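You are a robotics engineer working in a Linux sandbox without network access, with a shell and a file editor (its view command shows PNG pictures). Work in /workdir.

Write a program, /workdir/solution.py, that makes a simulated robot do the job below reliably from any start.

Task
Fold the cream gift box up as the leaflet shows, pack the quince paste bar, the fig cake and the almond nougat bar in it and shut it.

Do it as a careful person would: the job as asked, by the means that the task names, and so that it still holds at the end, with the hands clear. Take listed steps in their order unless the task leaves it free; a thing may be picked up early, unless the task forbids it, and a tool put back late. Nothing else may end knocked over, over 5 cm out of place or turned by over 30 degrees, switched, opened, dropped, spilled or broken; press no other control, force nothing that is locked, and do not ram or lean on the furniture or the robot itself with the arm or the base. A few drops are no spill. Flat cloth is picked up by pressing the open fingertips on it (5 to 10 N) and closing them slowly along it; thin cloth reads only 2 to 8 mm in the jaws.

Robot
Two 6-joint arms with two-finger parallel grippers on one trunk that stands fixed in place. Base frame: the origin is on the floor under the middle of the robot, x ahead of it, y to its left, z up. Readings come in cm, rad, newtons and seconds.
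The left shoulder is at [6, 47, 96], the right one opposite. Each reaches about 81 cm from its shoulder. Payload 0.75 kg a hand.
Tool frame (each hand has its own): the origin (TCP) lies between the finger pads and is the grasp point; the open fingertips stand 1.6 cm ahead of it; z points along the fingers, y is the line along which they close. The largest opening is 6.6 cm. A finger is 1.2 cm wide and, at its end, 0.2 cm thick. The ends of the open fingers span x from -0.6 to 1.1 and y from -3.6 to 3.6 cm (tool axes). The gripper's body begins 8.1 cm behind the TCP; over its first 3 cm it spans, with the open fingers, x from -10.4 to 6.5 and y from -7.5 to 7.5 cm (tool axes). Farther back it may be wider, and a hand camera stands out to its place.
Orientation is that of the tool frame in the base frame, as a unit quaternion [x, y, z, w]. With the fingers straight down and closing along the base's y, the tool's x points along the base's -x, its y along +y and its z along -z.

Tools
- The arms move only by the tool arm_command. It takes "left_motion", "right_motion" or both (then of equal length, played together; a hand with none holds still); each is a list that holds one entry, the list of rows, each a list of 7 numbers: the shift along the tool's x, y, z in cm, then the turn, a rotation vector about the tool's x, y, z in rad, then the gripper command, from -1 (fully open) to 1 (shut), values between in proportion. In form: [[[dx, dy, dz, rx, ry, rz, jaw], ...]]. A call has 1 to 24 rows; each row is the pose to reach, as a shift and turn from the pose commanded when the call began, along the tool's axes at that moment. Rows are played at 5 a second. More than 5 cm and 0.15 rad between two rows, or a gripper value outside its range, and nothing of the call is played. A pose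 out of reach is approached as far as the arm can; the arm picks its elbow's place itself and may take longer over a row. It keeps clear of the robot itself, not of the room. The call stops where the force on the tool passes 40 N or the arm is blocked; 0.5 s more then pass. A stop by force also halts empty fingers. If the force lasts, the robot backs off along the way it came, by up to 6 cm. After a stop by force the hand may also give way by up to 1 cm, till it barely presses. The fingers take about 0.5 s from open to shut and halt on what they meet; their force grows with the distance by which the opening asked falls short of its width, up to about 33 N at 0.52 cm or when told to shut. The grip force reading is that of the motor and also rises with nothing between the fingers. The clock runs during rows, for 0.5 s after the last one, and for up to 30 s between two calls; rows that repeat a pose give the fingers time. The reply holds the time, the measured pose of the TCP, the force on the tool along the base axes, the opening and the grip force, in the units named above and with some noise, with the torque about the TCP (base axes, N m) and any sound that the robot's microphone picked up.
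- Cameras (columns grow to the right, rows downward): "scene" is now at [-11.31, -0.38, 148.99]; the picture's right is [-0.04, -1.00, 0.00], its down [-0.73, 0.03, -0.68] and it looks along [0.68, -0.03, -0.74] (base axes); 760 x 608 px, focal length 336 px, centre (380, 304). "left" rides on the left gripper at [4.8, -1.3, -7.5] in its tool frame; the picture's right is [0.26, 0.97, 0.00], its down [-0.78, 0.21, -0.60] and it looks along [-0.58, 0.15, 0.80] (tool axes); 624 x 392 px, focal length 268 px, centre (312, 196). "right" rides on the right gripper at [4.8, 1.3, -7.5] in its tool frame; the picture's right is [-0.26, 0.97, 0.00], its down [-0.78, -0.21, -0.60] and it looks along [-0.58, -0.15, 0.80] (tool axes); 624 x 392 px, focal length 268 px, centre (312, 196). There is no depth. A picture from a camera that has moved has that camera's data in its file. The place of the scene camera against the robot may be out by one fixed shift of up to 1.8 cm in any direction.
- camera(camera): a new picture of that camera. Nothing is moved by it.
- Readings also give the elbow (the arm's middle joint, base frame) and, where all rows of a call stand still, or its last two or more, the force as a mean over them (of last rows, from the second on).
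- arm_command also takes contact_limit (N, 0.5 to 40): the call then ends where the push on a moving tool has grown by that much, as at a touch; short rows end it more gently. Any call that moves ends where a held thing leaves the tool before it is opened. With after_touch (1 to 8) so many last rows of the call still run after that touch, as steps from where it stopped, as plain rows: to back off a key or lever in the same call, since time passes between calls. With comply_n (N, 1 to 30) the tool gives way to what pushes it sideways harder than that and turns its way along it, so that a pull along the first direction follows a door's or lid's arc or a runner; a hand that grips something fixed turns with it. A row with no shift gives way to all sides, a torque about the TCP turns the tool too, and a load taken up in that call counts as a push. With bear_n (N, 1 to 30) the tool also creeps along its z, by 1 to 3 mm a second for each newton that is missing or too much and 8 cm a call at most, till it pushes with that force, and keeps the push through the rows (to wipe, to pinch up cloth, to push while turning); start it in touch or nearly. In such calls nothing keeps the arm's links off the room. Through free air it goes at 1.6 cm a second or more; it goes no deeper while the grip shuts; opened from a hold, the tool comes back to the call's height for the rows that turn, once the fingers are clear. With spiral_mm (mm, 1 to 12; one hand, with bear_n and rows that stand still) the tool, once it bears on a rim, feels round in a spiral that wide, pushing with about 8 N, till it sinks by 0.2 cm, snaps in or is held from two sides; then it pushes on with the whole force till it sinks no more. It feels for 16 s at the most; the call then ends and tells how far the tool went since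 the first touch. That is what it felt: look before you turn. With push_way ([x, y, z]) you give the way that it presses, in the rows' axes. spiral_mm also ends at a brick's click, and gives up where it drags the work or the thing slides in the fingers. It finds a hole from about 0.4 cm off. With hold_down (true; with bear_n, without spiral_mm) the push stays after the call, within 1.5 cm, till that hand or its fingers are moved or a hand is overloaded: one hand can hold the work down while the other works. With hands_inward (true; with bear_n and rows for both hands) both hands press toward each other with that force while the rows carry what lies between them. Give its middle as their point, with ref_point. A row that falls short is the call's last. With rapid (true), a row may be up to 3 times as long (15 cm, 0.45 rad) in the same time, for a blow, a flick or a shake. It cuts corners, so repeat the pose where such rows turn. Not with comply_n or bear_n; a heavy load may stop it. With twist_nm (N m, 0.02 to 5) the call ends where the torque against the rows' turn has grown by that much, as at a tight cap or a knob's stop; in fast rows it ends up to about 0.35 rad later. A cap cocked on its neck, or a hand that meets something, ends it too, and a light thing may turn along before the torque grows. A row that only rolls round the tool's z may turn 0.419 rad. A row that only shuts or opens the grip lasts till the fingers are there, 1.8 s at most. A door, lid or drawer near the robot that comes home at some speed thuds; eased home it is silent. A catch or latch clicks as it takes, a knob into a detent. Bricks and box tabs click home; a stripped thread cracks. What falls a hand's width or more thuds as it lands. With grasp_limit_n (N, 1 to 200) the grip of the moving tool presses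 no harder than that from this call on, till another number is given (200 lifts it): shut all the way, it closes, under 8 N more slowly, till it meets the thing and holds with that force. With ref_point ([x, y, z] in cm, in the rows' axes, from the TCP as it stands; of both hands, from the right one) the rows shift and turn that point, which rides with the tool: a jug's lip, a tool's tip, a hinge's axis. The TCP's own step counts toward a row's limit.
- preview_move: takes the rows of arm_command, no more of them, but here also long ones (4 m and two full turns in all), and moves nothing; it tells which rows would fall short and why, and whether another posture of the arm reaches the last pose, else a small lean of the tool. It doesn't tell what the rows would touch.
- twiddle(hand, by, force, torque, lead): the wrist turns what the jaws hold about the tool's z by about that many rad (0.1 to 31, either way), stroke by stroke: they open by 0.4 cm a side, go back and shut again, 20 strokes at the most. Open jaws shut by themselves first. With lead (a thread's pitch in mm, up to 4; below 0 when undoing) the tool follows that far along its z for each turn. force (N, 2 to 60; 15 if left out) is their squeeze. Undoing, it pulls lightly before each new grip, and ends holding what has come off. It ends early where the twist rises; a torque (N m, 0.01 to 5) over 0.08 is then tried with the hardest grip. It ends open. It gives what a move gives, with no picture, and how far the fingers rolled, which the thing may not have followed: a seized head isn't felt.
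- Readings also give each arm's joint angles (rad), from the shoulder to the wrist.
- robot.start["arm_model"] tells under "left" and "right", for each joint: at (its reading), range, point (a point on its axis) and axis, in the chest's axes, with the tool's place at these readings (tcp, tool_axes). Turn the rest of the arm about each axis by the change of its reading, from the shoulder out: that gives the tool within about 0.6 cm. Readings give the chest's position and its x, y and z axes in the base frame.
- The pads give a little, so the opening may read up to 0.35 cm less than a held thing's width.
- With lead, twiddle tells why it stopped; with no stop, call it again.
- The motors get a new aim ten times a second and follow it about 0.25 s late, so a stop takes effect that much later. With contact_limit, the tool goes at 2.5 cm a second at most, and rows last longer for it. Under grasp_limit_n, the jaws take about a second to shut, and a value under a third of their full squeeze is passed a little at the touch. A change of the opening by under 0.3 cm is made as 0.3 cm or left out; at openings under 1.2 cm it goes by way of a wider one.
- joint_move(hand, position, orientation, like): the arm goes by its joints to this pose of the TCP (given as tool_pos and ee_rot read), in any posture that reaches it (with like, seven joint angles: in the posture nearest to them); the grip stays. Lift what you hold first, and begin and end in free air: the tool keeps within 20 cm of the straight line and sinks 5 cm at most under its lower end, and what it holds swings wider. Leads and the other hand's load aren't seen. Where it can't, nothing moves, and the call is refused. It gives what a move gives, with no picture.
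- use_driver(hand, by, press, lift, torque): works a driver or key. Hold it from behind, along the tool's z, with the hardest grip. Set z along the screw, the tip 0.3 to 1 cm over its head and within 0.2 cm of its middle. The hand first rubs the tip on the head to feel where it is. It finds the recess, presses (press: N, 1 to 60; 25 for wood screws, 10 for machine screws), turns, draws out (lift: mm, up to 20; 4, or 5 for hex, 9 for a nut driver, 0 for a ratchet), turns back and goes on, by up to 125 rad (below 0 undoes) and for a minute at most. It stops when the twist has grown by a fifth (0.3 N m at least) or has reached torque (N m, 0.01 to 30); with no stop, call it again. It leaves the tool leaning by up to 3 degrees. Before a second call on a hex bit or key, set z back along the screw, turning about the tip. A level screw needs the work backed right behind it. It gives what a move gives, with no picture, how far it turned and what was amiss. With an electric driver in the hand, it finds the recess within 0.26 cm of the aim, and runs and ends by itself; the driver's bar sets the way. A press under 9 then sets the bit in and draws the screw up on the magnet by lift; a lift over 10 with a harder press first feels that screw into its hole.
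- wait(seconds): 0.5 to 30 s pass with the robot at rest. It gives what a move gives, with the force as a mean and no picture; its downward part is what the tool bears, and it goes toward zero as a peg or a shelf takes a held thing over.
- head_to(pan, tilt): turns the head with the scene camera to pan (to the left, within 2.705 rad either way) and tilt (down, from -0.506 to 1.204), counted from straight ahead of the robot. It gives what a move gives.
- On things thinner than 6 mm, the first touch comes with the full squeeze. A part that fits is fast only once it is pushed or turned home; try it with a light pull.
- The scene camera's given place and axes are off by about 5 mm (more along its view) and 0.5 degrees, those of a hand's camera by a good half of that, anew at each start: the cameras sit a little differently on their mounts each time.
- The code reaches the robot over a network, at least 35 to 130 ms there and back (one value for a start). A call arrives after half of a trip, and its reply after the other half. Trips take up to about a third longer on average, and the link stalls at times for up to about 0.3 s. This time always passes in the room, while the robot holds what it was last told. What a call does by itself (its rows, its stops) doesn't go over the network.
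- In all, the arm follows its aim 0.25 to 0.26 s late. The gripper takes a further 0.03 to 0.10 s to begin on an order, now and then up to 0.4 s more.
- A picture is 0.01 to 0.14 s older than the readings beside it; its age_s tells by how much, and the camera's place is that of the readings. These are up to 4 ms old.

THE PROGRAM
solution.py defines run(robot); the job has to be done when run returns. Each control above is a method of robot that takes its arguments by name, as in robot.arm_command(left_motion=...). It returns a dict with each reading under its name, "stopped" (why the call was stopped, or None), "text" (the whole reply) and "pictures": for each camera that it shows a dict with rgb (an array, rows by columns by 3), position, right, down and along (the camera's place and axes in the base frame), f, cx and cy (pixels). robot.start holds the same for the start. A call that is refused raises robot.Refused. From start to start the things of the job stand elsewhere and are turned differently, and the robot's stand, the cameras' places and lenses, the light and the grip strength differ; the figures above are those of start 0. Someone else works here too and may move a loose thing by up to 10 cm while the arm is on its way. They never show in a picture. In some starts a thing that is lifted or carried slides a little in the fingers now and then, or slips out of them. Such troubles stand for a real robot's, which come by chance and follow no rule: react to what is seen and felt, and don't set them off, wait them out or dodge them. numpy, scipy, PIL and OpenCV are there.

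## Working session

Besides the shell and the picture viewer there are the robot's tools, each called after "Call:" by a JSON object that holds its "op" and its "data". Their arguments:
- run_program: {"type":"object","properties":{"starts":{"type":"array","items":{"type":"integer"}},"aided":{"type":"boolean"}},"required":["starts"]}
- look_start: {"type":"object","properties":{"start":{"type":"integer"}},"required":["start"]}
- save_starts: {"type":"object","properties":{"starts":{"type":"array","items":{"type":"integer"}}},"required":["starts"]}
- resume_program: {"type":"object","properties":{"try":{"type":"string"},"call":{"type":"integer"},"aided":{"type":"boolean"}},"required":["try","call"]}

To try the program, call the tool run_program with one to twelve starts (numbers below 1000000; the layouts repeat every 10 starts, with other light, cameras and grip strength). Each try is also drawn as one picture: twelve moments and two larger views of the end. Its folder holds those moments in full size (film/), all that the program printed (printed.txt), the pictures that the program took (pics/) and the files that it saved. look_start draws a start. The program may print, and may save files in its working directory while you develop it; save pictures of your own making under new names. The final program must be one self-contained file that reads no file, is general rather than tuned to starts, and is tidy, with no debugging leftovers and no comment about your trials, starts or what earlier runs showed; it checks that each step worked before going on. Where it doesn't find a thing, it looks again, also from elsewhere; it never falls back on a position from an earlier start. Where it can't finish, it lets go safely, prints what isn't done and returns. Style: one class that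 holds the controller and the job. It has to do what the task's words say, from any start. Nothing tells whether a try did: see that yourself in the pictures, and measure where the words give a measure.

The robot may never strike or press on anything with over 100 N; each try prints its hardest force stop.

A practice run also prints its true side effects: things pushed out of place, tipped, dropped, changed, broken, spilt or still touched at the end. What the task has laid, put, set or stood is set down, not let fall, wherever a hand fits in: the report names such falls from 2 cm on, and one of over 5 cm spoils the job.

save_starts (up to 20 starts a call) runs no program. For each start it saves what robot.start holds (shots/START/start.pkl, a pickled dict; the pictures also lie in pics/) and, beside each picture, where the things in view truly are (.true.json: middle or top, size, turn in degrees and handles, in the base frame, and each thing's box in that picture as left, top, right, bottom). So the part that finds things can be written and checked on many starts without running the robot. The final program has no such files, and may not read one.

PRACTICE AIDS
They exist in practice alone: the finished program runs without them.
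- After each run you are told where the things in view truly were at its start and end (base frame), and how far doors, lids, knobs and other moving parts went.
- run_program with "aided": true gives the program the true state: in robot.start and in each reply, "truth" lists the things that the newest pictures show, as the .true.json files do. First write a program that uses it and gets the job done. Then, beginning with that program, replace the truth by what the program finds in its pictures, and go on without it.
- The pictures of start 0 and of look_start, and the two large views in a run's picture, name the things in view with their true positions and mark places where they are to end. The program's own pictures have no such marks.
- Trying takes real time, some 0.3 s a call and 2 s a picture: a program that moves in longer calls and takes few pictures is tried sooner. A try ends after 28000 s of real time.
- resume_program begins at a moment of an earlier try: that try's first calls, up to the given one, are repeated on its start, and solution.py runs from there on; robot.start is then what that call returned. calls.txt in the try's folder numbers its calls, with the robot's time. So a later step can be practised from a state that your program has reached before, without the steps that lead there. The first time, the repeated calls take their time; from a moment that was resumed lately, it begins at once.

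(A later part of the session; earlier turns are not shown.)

Call:
{"op": "run_program", "data": {"starts": [40,41,42,43,44,45,46,47,48,49]}}

```text
start 40: the program ran to its end; ended at 910 s after 520 calls; force stops 0; side effects: none; picture: runs/085_start40/film.png
truly, at the start (base frame, cm): cream gift box middle [48.4, -1.8, 74.1], turned 120.0 degrees; quince paste bar middle [40.0, 30.3, 75.0], turned 85.0 degrees; cream gift box inside top [48.1, -2.0, 74.3], turned 120.0 degrees; fig cake middle [51.2, 41.6, 75.0], turned -37.0 degrees; almond nougat bar middle [66.9, -39.6, 75.0], turned 100.0 degrees; cream gift box right inner wall middle [38.9, 14.5, 74.1], turned to 0.0 degrees (shut 90.0, open 0.0); cream gift box right wall top middle [40.3, 11.9, 74.1], turned to 0.0 degrees (shut 90.0, open 0.0); cream gift box right back ear middle [35.0, 4.8, 74.1], turned to 0.0 degrees (shut 90.0, open 0.0); cream gift box right outer wall middle [41.9, 9.4, 74.1], turned to 0.0 degrees (shut 90.0, open 0.0); cream gift box lid middle [34.1, -10.3, 74.1], turned to -0.0 degrees (shut 90.0, open 0.0); cream gift box tuck flap middle [27.3, -14.2, 74.1], turned to -0.0 degrees (shut 90.0, open 0.0); cream gift box right lid wing middle [28.3, -0.7, 74.1], turned to 0.0 degrees (shut 90.0, open 0.0); cream gift box right front ear middle [49.2, 13.1, 74.1], turned to -0.0 degrees (shut 90.0, open 0.0); cream gift box left lid wing middle [39.6, -19.9, 74.1], turned to 0.0 degrees (shut 90.0, open 0.0); cream gift box back wall middle [41.2, -6.1, 74.1], turned to -0.0 degrees (shut 90.0, open 0.0); cream gift box left back ear middle [47.6, -16.8, 74.1], turned to 0.0 degrees (shut 90.0, open 0.0)
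truly, at the end (base frame, cm): cream gift box left wall top middle [36.7, 10.5, 79.4], turned to 92.7 degrees (shut 90.0, open 0.0); cream gift box left outer wall middle [36.7, 10.8, 76.8], turned to 89.5 degrees (shut 90.0, open 0.0); cream gift box right wall top middle [37.6, -9.5, 79.4], turned to 93.6 degrees (shut 90.0, open 0.0); cream gift box left inner wall middle [36.7, 10.1, 76.8], turned to 86.5 degrees (shut 90.0, open 0.0); cream gift box left lid wing middle [36.7, 9.2, 77.3], turned to 103.3 degrees (shut 90.0, open 0.0); cream gift box right outer wall middle [37.6, -9.9, 76.8], turned to 89.5 degrees (shut 90.0, open 0.0); cream gift box right inner wall middle [37.6, -9.2, 76.8], turned to 85.6 degrees (shut 90.0, open 0.0)
truly, parts that move: cream gift box right inner wall turns from 90 (shut) to 0 (open) degrees: 0 at the start, 0 to 108.5 on the way, 85.6 at the end; cream gift box right wall top turns from 90 (shut) to 0 (open) degrees: 0 at the start, -0.1 to 99.5 on the way, 93.6 at the end; cream gift box right back ear turns from 90 (shut) to 0 (open) degrees: 0 at the start, -65.1 to 154.2 on the way, 89.5 at the end; cream gift box right outer wall turns from 90 (shut) to 0 (open) degrees: 0 at the start, -0.1 to 90.5 on the way, 89.5 at the end; cream gift box lid turns from 90 (shut) to 0 (open) degrees: -0 at the start, -2.1 to 91.2 on the way, 91.2 at the end; cream gift box tuck flap turns from 90 (shut) to 0 (open) degrees: -0 at the start, -1.4 to 119 on the way, 88.3 at the end; cream gift box right lid wing turns from 90 (shut) to 0 (open) degrees: 0 at the start, -9 to 172 on the way, 100.6 at the end; cream gift box right front ear turns from 90 (shut) to 0 (open) degrees: -0 at the start, -1.8 to 152.9 on the way, 89.5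 at the end
The box is folded, packed and shut.

start 41: the program ran to its end; ended at 928 s after 509 calls; force stops 0; side effects: none; picture: runs/085_start41/film.png
truly, at the start (base frame, cm): cream gift box middle [47.6, -7.7, 74.1], turned 72.0 degrees; quince paste bar middle [32.7, 29.9, 75.0], turned -76.0 degrees; cream gift box inside top [47.2, -7.6, 74.3], turned 72.0 degrees; fig cake middle [44.8, 33.4, 75.0], turned -57.0 degrees; almond nougat bar middle [34.9, -42.9, 75.0], turned -22.0 degrees; cream gift box right lid wing middle [35.0, 8.0, 74.1], turned to 0.0 degrees (shut 90.0, open 0.0); cream gift box left lid wing middle [28.2, -13.2, 74.1], turned to 0.0 degrees (shut 90.0, open 0.0); cream gift box right back ear middle [43.5, 6.8, 74.1], turned to 0.0 degrees (shut 90.0, open 0.0); cream gift box left back ear middle [35.9, -17.1, 74.1], turned to 0.0 degrees (shut 90.0, open 0.0); cream gift box lid middle [31.7, -2.6, 74.1], turned to -0.0 degrees (shut 90.0, open 0.0); cream gift box tuck flap middle [24.2, -0.2, 74.1], turned to -0.0 degrees (shut 90.0, open 0.0); cream gift box back wall middle [39.6, -5.1, 74.1], turned to -0.0 degrees (shut 90.0, open 0.0); cream gift box right inner wall middle [53.3, 10.4, 74.1], turned to 0.0 degrees (shut 90.0, open 0.0); cream gift box right wall top middle [52.4, 7.6, 74.1], turned to 0.0 degrees (shut 90.0, open 0.0); cream gift box right outer wall middle [51.5, 4.7, 74.1], turned to -0.0 degrees (shut 90.0, open 0.0); cream gift box left outer wall middle [43.6, -20.1, 74.1], turned to -0.0 degrees (shut 90.0, open 0.0)
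truly, at the end (base frame, cm): cream gift box left wall top middle [36.5, 10.0, 79.4], turned to 92.7 degrees (shut 90.0, open 0.0); cream gift box right wall top middle [38.3, -9.9, 79.4], turned to 93.4 degrees (shut 90.0, open 0.0); cream gift box left outer wall middle [36.4, 10.4, 76.8], turned to 89.5 degrees (shut 90.0, open 0.0); cream gift box left inner wall middle [36.5, 9.7, 76.8], turned to 86.5 degrees (shut 90.0, open 0.0); cream gift box right outer wall middle [38.4, -10.2, 76.8], turned to 89.5 degrees (shut 90.0, open 0.0); cream gift box left lid wing middle [36.5, 8.8, 77.3], turned to 103.3 degrees (shut 90.0, open 0.0); cream gift box right inner wall middle [38.3, -9.5, 76.8], turned to 85.9 degrees (shut 90.0, open 0.0)
truly, parts that move: cream gift box right lid wing turns from 90 (shut) to 0 (open) degrees: 0 at the start, -1.5 to 172 on the way, 99.9 at the end; cream gift box left lid wing turns from 90 (shut) to 0 (open) degrees: 0 at the start, -3 to 172 on the way, 103.3 at the end; cream gift box right back ear turns from 90 (shut) to 0 (open) degrees: 0 at the start, -57.7 to 155.1 on the way, 89.5 at the end; cream gift box left back ear turns from 90 (shut) to 0 (open) degrees: 0 at the start, -31.2 to 154.9 on the way, 89.5 at the end; cream gift box lid turns from 90 (shut) to 0 (open) degrees: -0 at the start, -0 to 91 on the way, 91 at the end; cream gift box tuck flap turns from 90 (shut) to 0 (open) degrees: -0 at the start, -1.9 to 120.2 on the way, 88.6 at the end; cream gift box back wall turns from 90 (shut) to 0 (open) degrees: -0 at the start, -0 to 95 on the way, 91.4 at the end; cream gift box right inner wall turns from 90 (shut) to 0 (open) degrees: 0 at the start, 0 to 109.8 on the way, 85.9 at the end
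The box is folded, packed and shut.

start 42: the program ran to its end; ended at 884 s after 507 calls; force stops 0; side effects: none; picture: runs/085_start42/film.png
truly, at the start (base frame, cm): cream gift box middle [36.6, -7.9, 74.1], turned -44.0 degrees; quince paste bar middle [27.1, 31.3, 75.0], turned 73.0 degrees; cream gift box inside top [36.8, -7.6, 74.3], turned -44.0 degrees; fig cake middle [53.3, 30.1, 75.0], turned 14.0 degrees; almond nougat bar middle [26.2, -26.9, 75.0], turned -43.0 degrees; cream gift box front wall middle [30.7, -13.9, 74.1], turned to 0.0 degrees (shut 90.0, open 0.0); cream gift box right front ear middle [39.8, -22.5, 74.1], turned to -0.0 degrees (shut 90.0, open 0.0); cream gift box left front ear middle [21.8, -5.1, 74.1], turned to -0.0 degrees (shut 90.0, open 0.0); cream gift box right outer wall middle [45.9, -16.9, 74.1], turned to -0.0 degrees (shut 90.0, open 0.0); cream gift box back wall middle [42.4, -1.8, 74.1], turned to -0.0 degrees (shut 90.0, open 0.0); cream gift box left lid wing middle [40.3, 11.9, 74.1], turned to 0.0 degrees (shut 90.0, open 0.0); cream gift box left outer wall middle [27.2, 1.2, 74.1], turned to -0.0 degrees (shut 90.0, open 0.0); cream gift box right wall top middle [48.0, -19.0, 74.1], turned to 0.0 degrees (shut 90.0, open 0.0); cream gift box left wall top middle [25.1, 3.3, 74.1], turned to 0.0 degrees (shut 90.0, open 0.0); cream gift box left back ear middle [33.4, 6.8, 74.1], turned to 0.0 degrees (shut 90.0, open 0.0); cream gift box right back ear middle [51.3, -10.7, 74.1], turned to 0.0 degrees (shut 90.0, open 0.0)
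truly, at the end (base frame, cm): cream gift box left wall top middle [35.9, 10.9, 79.4], turned to 92.8 degrees (shut 90.0, open 0.0); cream gift box left outer wall middle [35.8, 11.2, 76.8], turned to 89.5 degrees (shut 90.0, open 0.0); cream gift box right wall top middle [38.0, -9.0, 79.4], turned to 92.8 degrees (shut 90.0, open 0.0); cream gift box left inner wall middle [35.9, 10.5, 76.8], turned to 86.4 degrees (shut 90.0, open 0.0); cream gift box left lid wing middle [36.0, 9.6, 77.3], turned to 103.3 degrees (shut 90.0, open 0.0); cream gift box right outer wall middle [38.0, -9.4, 76.8], turned to 89.5 degrees (shut 90.0, open 0.0); cream gift box right inner wall middle [38.0, -8.7, 76.8], turned to 86.4 degrees (shut 90.0, open 0.0)
truly, parts that move: cream gift box front wall turns from 90 (shut) to 0 (open) degrees: 0 at the start, 0 to 137.3 on the way, 89.1 at the end; cream gift box right front ear turns from 90 (shut) to 0 (open) degrees: -0 at the start, -2.1 to 152.6 on the way, 89.5 at the end; cream gift box left front ear turns from 90 (shut) to 0 (open) degrees: -0 at the start, -2.5 to 157.4 on the way, 89.5 at the end; cream gift box right outer wall turns from 90 (shut) to 0 (open) degrees: -0 at the start, -0.1 to 90.5 on the way, 89.5 at the end; cream gift box back wall turns from 90 (shut) to 0 (open) degrees: -0 at the start, -0 to 91.5 on the way, 91.4 at the end; cream gift box left lid wing turns from 90 (shut) to 0 (open) degrees: 0 at the start, -1.2 to 172 on the way, 103.3 at the end; cream gift box left outer wall turns from 90 (shut) to 0 (open) degrees: -0 at the start, -0.1 to 90.6 on the way, 89.5 at the end; cream gift box right wall top turns from 90 (shut) to 0 (open) degrees: 0 at the start, -0.1 to 99.7 on the way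, 92.8 at the end
The box is folded, packed and shut.

start 43: the program ran to its end; ended at 868 s after 509 calls; force stops 0; side effects: none; picture: runs/085_start43/film.png
truly, at the start (base frame, cm): cream gift box middle [30.9, 16.6, 74.1], turned -117.0 degrees; quince paste bar middle [55.2, 33.1, 75.0], turned -3.0 degrees; cream gift box inside top [31.3, 16.5, 74.3], turned -117.0 degrees; fig cake middle [33.7, 40.4, 75.0], turned 36.0 degrees; almond nougat bar middle [23.1, -28.1, 75.0], turned 67.0 degrees; cream gift box right back ear middle [32.6, 1.7, 74.1], turned to 0.0 degrees (shut 90.0, open 0.0); cream gift box right wall top middle [23.7, 2.4, 74.1], turned to 0.0 degrees (shut 90.0, open 0.0); cream gift box right outer wall middle [25.0, 5.0, 74.1], turned to -0.0 degrees (shut 90.0, open 0.0); cream gift box right inner wall middle [22.4, -0.2, 74.1], turned to 0.0 degrees (shut 90.0, open 0.0); cream gift box right lid wing middle [40.9, -0.9, 74.1], turned to 0.0 degrees (shut 90.0, open 0.0); cream gift box left front ear middle [29.2, 31.5, 74.1], turned to -0.0 degrees (shut 90.0, open 0.0); cream gift box left inner wall middle [39.4, 33.5, 74.1], turned to 0.0 degrees (shut 90.0, open 0.0); cream gift box left wall top middle [38.1, 30.9, 74.1], turned to 0.0 degrees (shut 90.0, open 0.0); cream gift box back wall middle [38.4, 12.8, 74.1], turned to -0.0 degrees (shut 90.0, open 0.0); cream gift box left outer wall middle [36.8, 28.2, 74.1], turned to -0.0 degrees (shut 90.0, open 0.0); cream gift box lid middle [45.8, 9.1, 74.1], turned to -0.0 degrees (shut 90.0, open 0.0)
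truly, at the end (base frame, cm): cream gift box left wall top middle [35.7, 11.0, 79.4], turned to 93.6 degrees (shut 90.0, open 0.0); cream gift box left outer wall middle [35.7, 11.3, 76.8], turned to 89.5 degrees (shut 90.0, open 0.0); cream gift box left inner wall middle [35.8, 10.6, 76.8], turned to 85.7 degrees (shut 90.0, open 0.0); cream gift box left lid wing middle [35.9, 9.8, 77.3], turned to 103.2 degrees (shut 90.0, open 0.0); cream gift box right wall top middle [38.8, -8.8, 79.4], turned to 93.5 degrees (shut 90.0, open 0.0); cream gift box right outer wall middle [38.9, -9.1, 76.8], turned to 89.5 degrees (shut 90.0, open 0.0); cream gift box right inner wall middle [38.8, -8.4, 76.8], turned to 85.7 degrees (shut 90.0, open 0.0)
truly, parts that move: cream gift box right back ear turns from 90 (shut) to 0 (open) degrees: 0 at the start, -61.6 to 157.7 on the way, 89.5 at the end; cream gift box right wall top turns from 90 (shut) to 0 (open) degrees: 0 at the start, -0.1 to 98.4 on the way, 93.5 at the end; cream gift box right outer wall turns from 90 (shut) to 0 (open) degrees: -0 at the start, -0.1 to 90.5 on the way, 89.5 at the end; cream gift box right inner wall turns from 90 (shut) to 0 (open) degrees: 0 at the start, 0 to 109.9 on the way, 85.7 at the end; cream gift box right lid wing turns from 90 (shut) to 0 (open) degrees: 0 at the start, -1.5 to 172 on the way, 100.7 at the end; cream gift box left front ear turns from 90 (shut) to 0 (open) degrees: -0 at the start, -2.1 to 153.6 on the way, 89.5 at the end; cream gift box left inner wall turns from 90 (shut) to 0 (open) degrees: 0 at the start, 0 to 109.8 on the way, 85.7 at the end; cream gift box left wall top turns from 90 (shut) to 0 (open) degrees: 0 at the start, -0.1 to 98.5 on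 the way, 93.6 at the end
The box is folded, packed and shut.

start 44: the program ran to its end; ended at 910 s after 519 calls; force stops 0; side effects: none; picture: runs/085_start44/film.png
truly, at the start (base frame, cm): cream gift box middle [41.7, 4.0, 74.1], turned 58.0 degrees; quince paste bar middle [36.4, 33.8, 75.0], turned -92.0 degrees; cream gift box inside top [41.4, 4.2, 74.3], turned 58.0 degrees; fig cake middle [47.3, 35.9, 75.0], turned 32.0 degrees; almond nougat bar middle [36.7, -27.5, 75.0], turned 77.0 degrees; cream gift box left outer wall middle [34.8, -7.0, 74.1], turned to -0.0 degrees (shut 90.0, open 0.0); cream gift box left wall top middle [33.2, -9.5, 74.1], turned to 0.0 degrees (shut 90.0, open 0.0); cream gift box left inner wall middle [31.6, -12.0, 74.1], turned to 0.0 degrees (shut 90.0, open 0.0); cream gift box left front ear middle [42.0, -11.0, 74.1], turned to -0.0 degrees (shut 90.0, open 0.0); cream gift box left back ear middle [28.1, -2.1, 74.1], turned to 0.0 degrees (shut 90.0, open 0.0); cream gift box right lid wing middle [33.5, 22.4, 74.1], turned to 0.0 degrees (shut 90.0, open 0.0); cream gift box right back ear middle [41.4, 19.0, 74.1], turned to 0.0 degrees (shut 90.0, open 0.0); cream gift box front wall middle [48.8, -0.4, 74.1], turned to 0.0 degrees (shut 90.0, open 0.0); cream gift box back wall middle [34.6, 8.5, 74.1], turned to -0.0 degrees (shut 90.0, open 0.0); cream gift box right wall top middle [50.3, 17.5, 74.1], turned to 0.0 degrees (shut 90.0, open 0.0); cream gift box left lid wing middle [21.6, 3.6, 74.1], turned to 0.0 degrees (shut 90.0, open 0.0)
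truly, at the end (base frame, cm): cream gift box left wall top middle [35.2, 10.7, 79.4], turned to 92.6 degrees (shut 90.0, open 0.0); cream gift box left outer wall middle [35.2, 11.0, 76.8], turned to 89.5 degrees (shut 90.0, open 0.0); cream gift box right wall top middle [37.7, -9.2, 79.4], turned to 93.2 degrees (shut 90.0, open 0.0); cream gift box left inner wall middle [35.2, 10.3, 76.8], turned to 86.6 degrees (shut 90.0, open 0.0); cream gift box left lid wing middle [35.3, 9.4, 77.3], turned to 103.3 degrees (shut 90.0, open 0.0); cream gift box right outer wall middle [37.7, -9.5, 76.8], turned to 89.5 degrees (shut 90.0, open 0.0); cream gift box right inner wall middle [37.6, -8.8, 76.8], turned to 86.1 degrees (shut 90.0, open 0.0)
truly, parts that move: cream gift box left outer wall turns from 90 (shut) to 0 (open) degrees: -0 at the start, -0.4 to 90.6 on the way, 89.5 at the end; cream gift box left wall top turns from 90 (shut) to 0 (open) degrees: 0 at the start, 0 to 98 on the way, 92.6 at the end; cream gift box left inner wall turns from 90 (shut) to 0 (open) degrees: 0 at the start, 0 to 110.5 on the way, 86.6 at the end; cream gift box left front ear turns from 90 (shut) to 0 (open) degrees: -0 at the start, -2.6 to 150 on the way, 89.5 at the end; cream gift box left back ear turns from 90 (shut) to 0 (open) degrees: 0 at the start, -31.1 to 155.7 on the way, 89.5 at the end; cream gift box right lid wing turns from 90 (shut) to 0 (open) degrees: 0 at the start, -1.5 to 172 on the way, 100.3 at the end; cream gift box right back ear turns from 90 (shut) to 0 (open) degrees: 0 at the start, -57.8 to 155.6 on the way, 89.5 at the end; cream gift box front wall turns from 90 (shut) to 0 (open) degrees: 0 at the start, -0.1 to 137.4 on the way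, 89 at the end
The box is folded, packed and shut.

start 45: the program ran to its end; ended at 945 s after 525 calls; force stops 0; side effects: none; picture: runs/085_start45/film.png
truly, at the start (base frame, cm): cream gift box middle [48.5, 5.8, 74.1], turned 57.0 degrees; quince paste bar middle [44.3, 40.0, 75.0], turned -64.0 degrees; cream gift box inside top [48.2, 6.0, 74.3], turned 57.0 degrees; fig cake middle [32.2, 31.6, 75.0], turned 17.0 degrees; almond nougat bar middle [43.9, -26.6, 75.0], turned 55.0 degrees; cream gift box left back ear middle [34.8, -0.2, 74.1], turned to 0.0 degrees (shut 90.0, open 0.0); cream gift box left lid wing middle [28.4, 5.6, 74.1], turned to 0.0 degrees (shut 90.0, open 0.0); cream gift box left inner wall middle [38.2, -10.0, 74.1], turned to 0.0 degrees (shut 90.0, open 0.0); cream gift box left wall top middle [39.8, -7.6, 74.1], turned to 0.0 degrees (shut 90.0, open 0.0); cream gift box left outer wall middle [41.5, -5.1, 74.1], turned to -0.0 degrees (shut 90.0, open 0.0); cream gift box back wall middle [41.5, 10.4, 74.1], turned to -0.0 degrees (shut 90.0, open 0.0); cream gift box lid middle [34.6, 14.9, 74.1], turned to -0.0 degrees (shut 90.0, open 0.0); cream gift box left front ear middle [48.7, -9.2, 74.1], turned to -0.0 degrees (shut 90.0, open 0.0); cream gift box right lid wing middle [40.5, 24.3, 74.1], turned to 0.0 degrees (shut 90.0, open 0.0); cream gift box tuck flap middle [28.0, 19.2, 74.1], turned to -0.0 degrees (shut 90.0, open 0.0); cream gift box right back ear middle [48.4, 20.8, 74.1], turned to 0.0 degrees (shut 90.0, open 0.0)
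truly, at the end (base frame, cm): cream gift box left wall top middle [36.4, 10.9, 79.4], turned to 93.4 degrees (shut 90.0, open 0.0); cream gift box left outer wall middle [36.4, 11.2, 76.8], turned to 89.5 degrees (shut 90.0, open 0.0); cream gift box left inner wall middle [36.4, 10.5, 76.8], turned to 85.8 degrees (shut 90.0, open 0.0); cream gift box right wall top middle [37.8, -9.1, 79.4], turned to 92.9 degrees (shut 90.0, open 0.0); cream gift box left lid wing middle [36.4, 9.6, 77.3], turned to 103.3 degrees (shut 90.0, open 0.0); cream gift box right outer wall middle [37.8, -9.5, 76.8], turned to 89.5 degrees (shut 90.0, open 0.0); cream gift box right inner wall middle [37.8, -8.7, 76.8], turned to 86.3 degrees (shut 90.0, open 0.0)
truly, parts that move: cream gift box left back ear turns from 90 (shut) to 0 (open) degrees: 0 at the start, -35.1 to 156.8 on the way, 89.5 at the end; cream gift box left lid wing turns from 90 (shut) to 0 (open) degrees: 0 at the start, -3.8 to 172 on the way, 103.3 at the end; cream gift box left inner wall turns from 90 (shut) to 0 (open) degrees: 0 at the start, 0 to 110.9 on the way, 85.8 at the end; cream gift box left wall top turns from 90 (shut) to 0 (open) degrees: 0 at the start, 0 to 98.2 on the way, 93.4 at the end; cream gift box left outer wall turns from 90 (shut) to 0 (open) degrees: -0 at the start, -0.3 to 90.6 on the way, 89.5 at the end; cream gift box back wall turns from 90 (shut) to 0 (open) degrees: -0 at the start, -0 to 91.5 on the way, 91.4 at the end; cream gift box lid turns from 90 (shut) to 0 (open) degrees: -0 at the start, -0 to 91 on the way, 90.9 at the end; cream gift box left front ear turns from 90 (shut) to 0 (open) degrees: -0 at the start, -2.5 to 149.2 on the way, 89.5 at the end
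The box is folded, packed and shut.

start 46: the program ran to its end; ended at 879 s after 502 calls; force stops 0; side effects: none; picture: runs/085_start46/film.png
truly, at the start (base frame, cm): cream gift box middle [31.7, 9.9, 74.1], turned -87.0 degrees; quince paste bar middle [37.3, 34.9, 75.0], turned -173.0 degrees; cream gift box inside top [32.1, 9.9, 74.3], turned -87.0 degrees; fig cake middle [52.8, 33.3, 75.0], turned 13.0 degrees; almond nougat bar middle [44.0, -31.8, 75.0], turned -18.0 degrees; cream gift box right outer wall middle [32.3, -3.1, 74.1], turned to -0.0 degrees (shut 90.0, open 0.0); cream gift box right front ear middle [24.0, -3.0, 74.1], turned to -0.0 degrees (shut 90.0, open 0.0); cream gift box right wall top middle [32.4, -6.1, 74.1], turned to 0.0 degrees (shut 90.0, open 0.0); cream gift box right inner wall middle [32.6, -9.0, 74.1], turned to 0.0 degrees (shut 90.0, open 0.0); cream gift box right back ear middle [40.5, -2.2, 74.1], turned to 0.0 degrees (shut 90.0, open 0.0); cream gift box front wall middle [23.3, 9.5, 74.1], turned to 0.0 degrees (shut 90.0, open 0.0); cream gift box back wall middle [40.1, 10.3, 74.1], turned to -0.0 degrees (shut 90.0, open 0.0); cream gift box left inner wall middle [30.8, 28.8, 74.1], turned to 0.0 degrees (shut 90.0, open 0.0); cream gift box right lid wing middle [49.0, -0.4, 74.1], turned to 0.0 degrees (shut 90.0, open 0.0); cream gift box left wall top middle [30.9, 25.8, 74.1], turned to 0.0 degrees (shut 90.0, open 0.0); cream gift box left back ear middle [39.3, 22.8, 74.1], turned to 0.0 degrees (shut 90.0, open 0.0)
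truly, at the end (base frame, cm): cream gift box left wall top middle [36.8, 10.6, 79.4], turned to 93.0 degrees (shut 90.0, open 0.0); cream gift box right wall top middle [37.8, -9.4, 79.4], turned to 93.5 degrees (shut 90.0, open 0.0); cream gift box left outer wall middle [36.8, 11.0, 76.8], turned to 89.5 degrees (shut 90.0, open 0.0); cream gift box left inner wall middle [36.8, 10.2, 76.8], turned to 86.2 degrees (shut 90.0, open 0.0); cream gift box left lid wing middle [36.8, 9.4, 77.3], turned to 103.3 degrees (shut 90.0, open 0.0); cream gift box right outer wall middle [37.8, -9.7, 76.8], turned to 89.5 degrees (shut 90.0, open 0.0); cream gift box right inner wall middle [37.8, -9.0, 76.8], turned to 85.7 degrees (shut 90.0, open 0.0)
truly, parts that move: cream gift box right outer wall turns from 90 (shut) to 0 (open) degrees: -0 at the start, -0 to 90.5 on the way, 89.5 at the end; cream gift box right front ear turns from 90 (shut) to 0 (open) degrees: -0 at the start, -3.6 to 152.3 on the way, 89.5 at the end; cream gift box right wall top turns from 90 (shut) to 0 (open) degrees: 0 at the start, 0 to 98.3 on the way, 93.5 at the end; cream gift box right inner wall turns from 90 (shut) to 0 (open) degrees: 0 at the start, -0.1 to 108.5 on the way, 85.7 at the end; cream gift box right back ear turns from 90 (shut) to 0 (open) degrees: 0 at the start, -58.9 to 156.1 on the way, 89.5 at the end; cream gift box front wall turns from 90 (shut) to 0 (open) degrees: 0 at the start, 0 to 139.1 on the way, 89 at the end; cream gift box back wall turns from 90 (shut) to 0 (open) degrees: -0 at the start, -0 to 95.4 on the way, 91.4 at the end; cream gift box left inner wall turns from 90 (shut) to 0 (open) degrees: 0 at the start, 0 to 111.2 on the way, 86.2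 at the end
The box is folded, packed and shut.

start 47: the program ran to its end; ended at 844 s after 489 calls; force stops 0; side effects: none; picture: runs/085_start47/film.png
truly, at the start (base frame, cm): cream gift box middle [37.3, -10.1, 74.1], turned -60.0 degrees; quince paste bar middle [36.7, 33.9, 75.0], turned -105.0 degrees; cream gift box inside top [37.6, -9.9, 74.3], turned -60.0 degrees; fig cake middle [46.9, 31.6, 75.0], turned 27.0 degrees; almond nougat bar middle [30.0, -37.5, 75.0], turned -171.0 degrees; cream gift box right front ear middle [36.4, -25.0, 74.1], turned to -0.0 degrees (shut 90.0, open 0.0); cream gift box right outer wall middle [43.8, -21.3, 74.1], turned to -0.0 degrees (shut 90.0, open 0.0); cream gift box front wall middle [30.1, -14.3, 74.1], turned to 0.0 degrees (shut 90.0, open 0.0); cream gift box right wall top middle [45.3, -23.9, 74.1], turned to 0.0 degrees (shut 90.0, open 0.0); cream gift box right inner wall middle [46.8, -26.4, 74.1], turned to 0.0 degrees (shut 90.0, open 0.0); cream gift box right back ear middle [50.7, -16.7, 74.1], turned to 0.0 degrees (shut 90.0, open 0.0); cream gift box back wall middle [44.6, -5.8, 74.1], turned to -0.0 degrees (shut 90.0, open 0.0); cream gift box left front ear middle [23.9, -3.4, 74.1], turned to -0.0 degrees (shut 90.0, open 0.0); cream gift box left outer wall middle [30.8, 1.2, 74.1], turned to -0.0 degrees (shut 90.0, open 0.0); cream gift box right lid wing middle [57.4, -11.3, 74.1], turned to 0.0 degrees (shut 90.0, open 0.0); cream gift box left inner wall middle [27.8, 6.3, 74.1], turned to 0.0 degrees (shut 90.0, open 0.0)
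truly, at the end (base frame, cm): cream gift box left wall top middle [37.2, 10.3, 79.4], turned to 93.4 degrees (shut 90.0, open 0.0); cream gift box right wall top middle [39.0, -9.7, 79.4], turned to 92.7 degrees (shut 90.0, open 0.0); cream gift box left outer wall middle [37.2, 10.6, 76.8], turned to 89.5 degrees (shut 90.0, open 0.0); cream gift box right outer wall middle [39.0, -10.0, 76.8], turned to 89.5 degrees (shut 90.0, open 0.0); cream gift box left inner wall middle [37.2, 9.9, 76.8], turned to 85.9 degrees (shut 90.0, open 0.0); cream gift box right inner wall middle [38.9, -9.3, 76.8], turned to 86.5 degrees (shut 90.0, open 0.0); cream gift box left lid wing middle [37.3, 9.0, 77.3], turned to 103.3 degrees (shut 90.0, open 0.0)
truly, parts that move: cream gift box right front ear turns from 90 (shut) to 0 (open) degrees: -0 at the start, -2.2 to 150.7 on the way, 89.5 at the end; cream gift box right outer wall turns from 90 (shut) to 0 (open) degrees: -0 at the start, -0 to 90.5 on the way, 89.5 at the end; cream gift box front wall turns from 90 (shut) to 0 (open) degrees: 0 at the start, 0 to 137.5 on the way, 89.2 at the end; cream gift box right wall top turns from 90 (shut) to 0 (open) degrees: 0 at the start, 0 to 99.5 on the way, 92.7 at the end; cream gift box right inner wall turns from 90 (shut) to 0 (open) degrees: 0 at the start, -0.1 to 109.5 on the way, 86.5 at the end; cream gift box right back ear turns from 90 (shut) to 0 (open) degrees: 0 at the start, -65.9 to 153.9 on the way, 89.5 at the end; cream gift box back wall turns from 90 (shut) to 0 (open) degrees: -0 at the start, -0 to 92.7 on the way, 91.2 at the end; cream gift box left front ear turns from 90 (shut) to 0 (open) degrees: -0 at the start, -2.6 to 146 on the way,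 89.5 at the end
The box is folded, packed and shut.

start 48: the program ran to its end; ended at 908 s after 513 calls; force stops 0; side effects: none; picture: runs/085_start48/film.png
truly, at the start (base frame, cm): cream gift box middle [35.8, -1.9, 74.1], turned -126.0 degrees; quince paste bar middle [28.2, 29.0, 75.0], turned -36.0 degrees; cream gift box inside top [36.2, -2.1, 74.3], turned -126.0 degrees; fig cake middle [62.7, 31.7, 75.0], turned -33.0 degrees; almond nougat bar middle [37.6, -28.0, 75.0], turned 18.0 degrees; cream gift box left front ear middle [36.5, 13.1, 74.1], turned to -0.0 degrees (shut 90.0, open 0.0); cream gift box front wall middle [29.0, 3.0, 74.1], turned to 0.0 degrees (shut 90.0, open 0.0); cream gift box left outer wall middle [43.4, 8.6, 74.1], turned to -0.0 degrees (shut 90.0, open 0.0); cream gift box left wall top middle [45.2, 11.1, 74.1], turned to 0.0 degrees (shut 90.0, open 0.0); cream gift box left inner wall middle [46.9, 13.4, 74.1], turned to 0.0 degrees (shut 90.0, open 0.0); cream gift box right outer wall middle [28.2, -12.4, 74.1], turned to -0.0 degrees (shut 90.0, open 0.0); cream gift box right front ear middle [21.8, -7.2, 74.1], turned to -0.0 degrees (shut 90.0, open 0.0); cream gift box right wall top middle [26.5, -14.9, 74.1], turned to 0.0 degrees (shut 90.0, open 0.0); cream gift box right inner wall middle [24.8, -17.2, 74.1], turned to 0.0 degrees (shut 90.0, open 0.0); cream gift box right back ear middle [35.2, -16.9, 74.1], turned to 0.0 degrees (shut 90.0, open 0.0); cream gift box left back ear middle [49.9, 3.4, 74.1], turned to 0.0 degrees (shut 90.0, open 0.0)
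truly, at the end (base frame, cm): cream gift box left wall top middle [36.1, 10.9, 79.4], turned to 93.4 degrees (shut 90.0, open 0.0); cream gift box left outer wall middle [36.1, 11.3, 76.8], turned to 89.5 degrees (shut 90.0, open 0.0); cream gift box left inner wall middle [36.1, 10.5, 76.8], turned to 85.9 degrees (shut 90.0, open 0.0); cream gift box left lid wing middle [36.2, 9.7, 77.3], turned to 103.3 degrees (shut 90.0, open 0.0); cream gift box right wall top middle [38.0, -9.0, 79.4], turned to 93.5 degrees (shut 90.0, open 0.0); cream gift box right outer wall middle [38.0, -9.4, 76.8], turned to 89.5 degrees (shut 90.0, open 0.0); cream gift box right inner wall middle [38.0, -8.6, 76.8], turned to 85.7 degrees (shut 90.0, open 0.0)
truly, parts that move: cream gift box left front ear turns from 90 (shut) to 0 (open) degrees: -0 at the start, -2.3 to 144.3 on the way, 89.5 at the end; cream gift box front wall turns from 90 (shut) to 0 (open) degrees: 0 at the start, 0 to 137.1 on the way, 89.1 at the end; cream gift box left outer wall turns from 90 (shut) to 0 (open) degrees: -0 at the start, -0.2 to 90.5 on the way, 89.5 at the end; cream gift box left wall top turns from 90 (shut) to 0 (open) degrees: 0 at the start, 0 to 98.9 on the way, 93.4 at the end; cream gift box left inner wall turns from 90 (shut) to 0 (open) degrees: 0 at the start, 0 to 110.6 on the way, 85.9 at the end; cream gift box right outer wall turns from 90 (shut) to 0 (open) degrees: -0 at the start, -0 to 90.5 on the way, 89.5 at the end; cream gift box right front ear turns from 90 (shut) to 0 (open) degrees: -0 at the start, -1.8 to 151.7 on the way, 89.5 at the end; cream gift box right wall top turns from 90 (shut) to 0 (open) degrees: 0 at the start, -0.1 to 98.3 on the way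, 93.5 at the end
The box is folded, packed and shut.

start 49: the program ran to its end; ended at 990 s after 559 calls; force stops 7, the hardest at 49 N; side effects: none; picture: runs/085_start49/film.png
truly, at the start (base frame, cm): cream gift box middle [32.5, 8.6, 74.1], turned -163.0 degrees; quince paste bar middle [30.5, 33.7, 75.0], turned -9.0 degrees; cream gift box inside top [32.6, 8.2, 74.3], turned -163.0 degrees; fig cake middle [51.5, 35.0, 75.0], turned -149.0 degrees; almond nougat bar middle [42.2, -29.0, 75.0], turned 20.0 degrees; cream gift box lid middle [37.5, -7.3, 74.1], turned to -0.0 degrees (shut 90.0, open 0.0); cream gift box back wall middle [35.0, 0.6, 74.1], turned to -0.0 degrees (shut 90.0, open 0.0); cream gift box right lid wing middle [26.9, -10.7, 74.1], turned to 0.0 degrees (shut 90.0, open 0.0); cream gift box tuck flap middle [39.8, -14.8, 74.1], turned to -0.0 degrees (shut 90.0, open 0.0); cream gift box right back ear middle [23.0, -3.0, 74.1], turned to 0.0 degrees (shut 90.0, open 0.0); cream gift box left lid wing middle [48.1, -4.1, 74.1], turned to 0.0 degrees (shut 90.0, open 0.0); cream gift box left back ear middle [46.9, 4.5, 74.1], turned to 0.0 degrees (shut 90.0, open 0.0); cream gift box right outer wall middle [20.1, 4.7, 74.1], turned to -0.0 degrees (shut 90.0, open 0.0); cream gift box left outer wall middle [44.9, 12.5, 74.1], turned to -0.0 degrees (shut 90.0, open 0.0); cream gift box front wall middle [30.0, 16.6, 74.1], turned to 0.0 degrees (shut 90.0, open 0.0); cream gift box left wall top middle [47.7, 13.4, 74.1], turned to 0.0 degrees (shut 90.0, open 0.0)
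truly, at the end (base frame, cm): cream gift box middle [39.8, -6.9, 74.1], turned -105.0 degrees; quince paste bar middle [42.9, -1.8, 75.3], turned -15.0 degrees; cream gift box inside top [40.2, -7.0, 74.3], turned -105.0 degrees; fig cake middle [37.5, 45.4, 75.0], turned -130.0 degrees; almond nougat bar middle [41.4, -46.1, 75.0], turned -50.0 degrees; cream gift box right lid wing middle [41.3, -18.9, 85.1], turned to -1.3 degrees (shut 90.0, open 0.0); cream gift box right wall top middle [37.1, -16.6, 79.4], turned to 92.9 degrees (shut 90.0, open 0.0); cream gift box right outer wall middle [37.0, -16.9, 76.8], turned to 89.5 degrees (shut 90.0, open 0.0); cream gift box right inner wall middle [37.2, -16.2, 76.8], turned to 86.3 degrees (shut 90.0, open 0.0); cream gift box tuck flap middle [42.6, -7.7, 92.6], turned to -0.0 degrees (shut 90.0, open 0.0); cream gift box lid middle [44.2, -8.1, 84.9], turned to 12.8 degrees (shut 90.0, open 0.0); cream gift box front wall middle [34.2, -5.4, 76.8], turned to 89.5 degrees (shut 90.0, open 0.0); cream gift box back wall middle [45.4, -8.5, 76.8], turned to 89.4 degrees (shut 90.0, open 0.0)
truly, parts that move: cream gift box lid turns from 90 (shut) to 0 (open) degrees: -0 at the start, -0 to 38.5 on the way, 12.8 at the end; cream gift box back wall turns from 90 (shut) to 0 (open) degrees: -0 at the start, -0 to 89.8 on the way, 89.4 at the end; cream gift box right lid wing turns from 90 (shut) to 0 (open) degrees: 0 at the start, -1.5 to 0.1 on the way, -1.3 at the end; cream gift box tuck flap turns from 90 (shut) to 0 (open) degrees: -0 at the start, -0.1 to -0 on the way, -0 at the end; cream gift box right back ear turns from 90 (shut) to 0 (open) degrees: 0 at the start, -57.7 to 154 on the way, 89.5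 at the end; cream gift box left lid wing turns from 90 (shut) to 0 (open) degrees: 0 at the start, -2.3 to 37.3 on the way, -2.1 at the end; cream gift box left back ear turns from 90 (shut) to 0 (open) degrees: 0 at the start, -31.5 to 158.4 on the way, 89.5 at the end; cream gift box right outer wall turns from 90 (shut) to 0 (open) degrees: -0 at the start, -0.1 to 90.5 on the way, 89.5 at the end
laying the fig cake aside: the left hand was stopped
laying the fig cake aside: the left hand was stopped
laying the fig cake aside: the left hand was stopped
packing: the fig cake cannot be carried into the box
packing: the box has moved
packing: the box has moved
packing: the box has moved
Giving up, since packing did not work. Not done: packing, shutting the lid.
```

```bash
cd /workdir && cp -r src /tmp/src_085 && cp solution.py /tmp/solution_085.py; ls runs/085_start49 | head -20; cat runs/085_start49/printed.txt; wc -l runs/085_start49/calls.txt; sed -n 395,560p runs/085_start49/calls.txt | cut -c1-200
```

```text
calls.txt
film
film.png
pics
printed.txt
solution.py
laying the fig cake aside: the left hand was stopped
laying the fig cake aside: the left hand was stopped
laying the fig cake aside: the left hand was stopped
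packing: the fig cake cannot be carried into the box
packing: the box has moved
packing: the box has moved
packing: the box has moved
Giving up, since packing did not work. Not done: packing, shutting the lid.
559 runs/085_start49/calls.txt
395 693.5 s arm_command
396 695.7 s arm_command
397 701.2 s arm_command
398 702.4 s arm_command
399 702.5 s camera
400 702.8 s camera
401 703.4 s preview_move
402 707.9 s arm_command
403 709.1 s arm_command
404 709.2 s camera
405 711.2 s arm_command
406 713.4 s arm_command
407 717.4 s arm_command
408 717.5 s camera
409 721.2 s arm_command
410 723.5 s arm_command
411 724.6 s arm_command
412 726.0 s arm_command
413 727.7 s arm_command
414 728.7 s arm_command
415 730.9 s arm_command
416 736.4 s arm_command
417 737.6 s arm_command
418 737.7 s camera
419 738.0 s camera
420 738.7 s preview_move
421 742.1 s arm_command
422 743.3 s arm_command
423 743.4 s camera
424 745.5 s arm_command
425 746.9 s arm_command
426 750.3 s arm_command
427 750.4 s camera
428 751.1 s preview_move
429 756.6 s arm_command
430 757.8 s arm_command
431 759.0 s arm_command
432 759.1 s camera
433 761.0 s arm_command
434 763.3 s arm_command
435 765.3 s arm_command
436 770.8 s arm_command
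437 772.0 s arm_command
438 772.1 s camera
439 772.8 s preview_move
440 772.9 s preview_move
441 777.2 s arm_command
442 778.8 s arm_command
443 779.9 s arm_command
444 783.6 s arm_command
445 787.0 s arm_command
446 790.5 s arm_command
447 790.6 s camera
448 791.2 s preview_move
449 796.9 s arm_command
450 798.3 s arm_command
451 799.5 s arm_command
452 799.6 s camera
453 801.5 s arm_command
454 803.8 s arm_command
455 805.6 s arm_command
456 811.1 s arm_command
457 812.3 s arm_command
458 812.4 s camera
459 814.1 s arm_command
460 814.2 s camera
461 814.6 s camera
462 814.9 s camera
463 817.3 s arm_command
464 817.5 s camera
465 817.8 s camera
466 818.2 s preview_move
467 820.2 s arm_command
468 821.5 s arm_command
469 821.6 s camera
470 823.4 s arm_command
471 825.7 s arm_command
472 827.7 s arm_command
473 830.8 s arm_command
474 830.9 s camera
475 832.6 s arm_command
476 832.7 s camera
477 833.1 s camera
478 833.5 s preview_move
479 833.6 s preview_move
480 837.7 s arm_command
481 839.1 s arm_command
482 840.2 s arm_command
483 844.4 s arm_command
484 847.8 s arm_command
485 851.2 s arm_command
486 851.4 s camera
487 853.1 s arm_command
488 853.2 s camera
489 853.6 s camera
490 854.0 s preview_move
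491 857.1 s arm_command
492 858.3 s arm_command
493 858.4 s camera
494 860.0 s arm_command
495 861.4 s arm_command
496 864.2 s arm_command
497 864.4 s camera
498 865.0 s preview_move
499 868.0 s arm_command
500 869.2 s arm_command
501 869.4 s camera
502 870.7 s arm_command
503 872.1 s arm_command
504 875.0 s arm_command
505 875.1 s camera
506 875.7 s preview_move
507 875.9 s preview_move
508 879.3 s arm_command
509 880.7 s arm_command
510 881.7 s arm_command
511 886.2 s arm_command
512 889.6 s arm_command
513 893.1 s arm_command
514 893.2 s camera
515 893.8 s preview_move
516 896.9 s arm_command
517 898.1 s arm_command
518 898.2 s camera
519 900.1 s arm_command
520 902.3 s arm_command
521 907.4 s arm_command
522 908.2 s arm_command
523 909.6 s arm_command
524 911.4 s arm_command
525 913.1 s arm_command
526 914.9 s arm_command
527 918.2 s arm_command
528 918.3 s camera
529 922.3 s arm_command
530 925.8 s arm_command
531 927.6 s arm_command
532 927.7 s camera
533 929.5 s arm_command
534 932.8 s arm_command
535 934.7 s arm_command
536 934.8 s camera
537 938.3 s arm_command
538 942.8 s arm_command
539 945.4 s arm_command
540 945.5 s camera
541 947.2 s arm_command
542 950.6 s arm_command
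543 952.5 s arm_command
544 952.6 s camera
545 956.1 s arm_command
546 960.5 s arm_command
547 963.2 s arm_command
548 963.3 s camera
549 965.0 s arm_command
550 968.3 s arm_command
551 970.4 s arm_command
552 970.5 s camera
553 974.0 s arm_command
554 978.4 s arm_command
555 981.2 s arm_command
556 981.4 s camera
557 985.0 s arm_command
558 988.4 s arm_command
559 990.2 s arm_command
```

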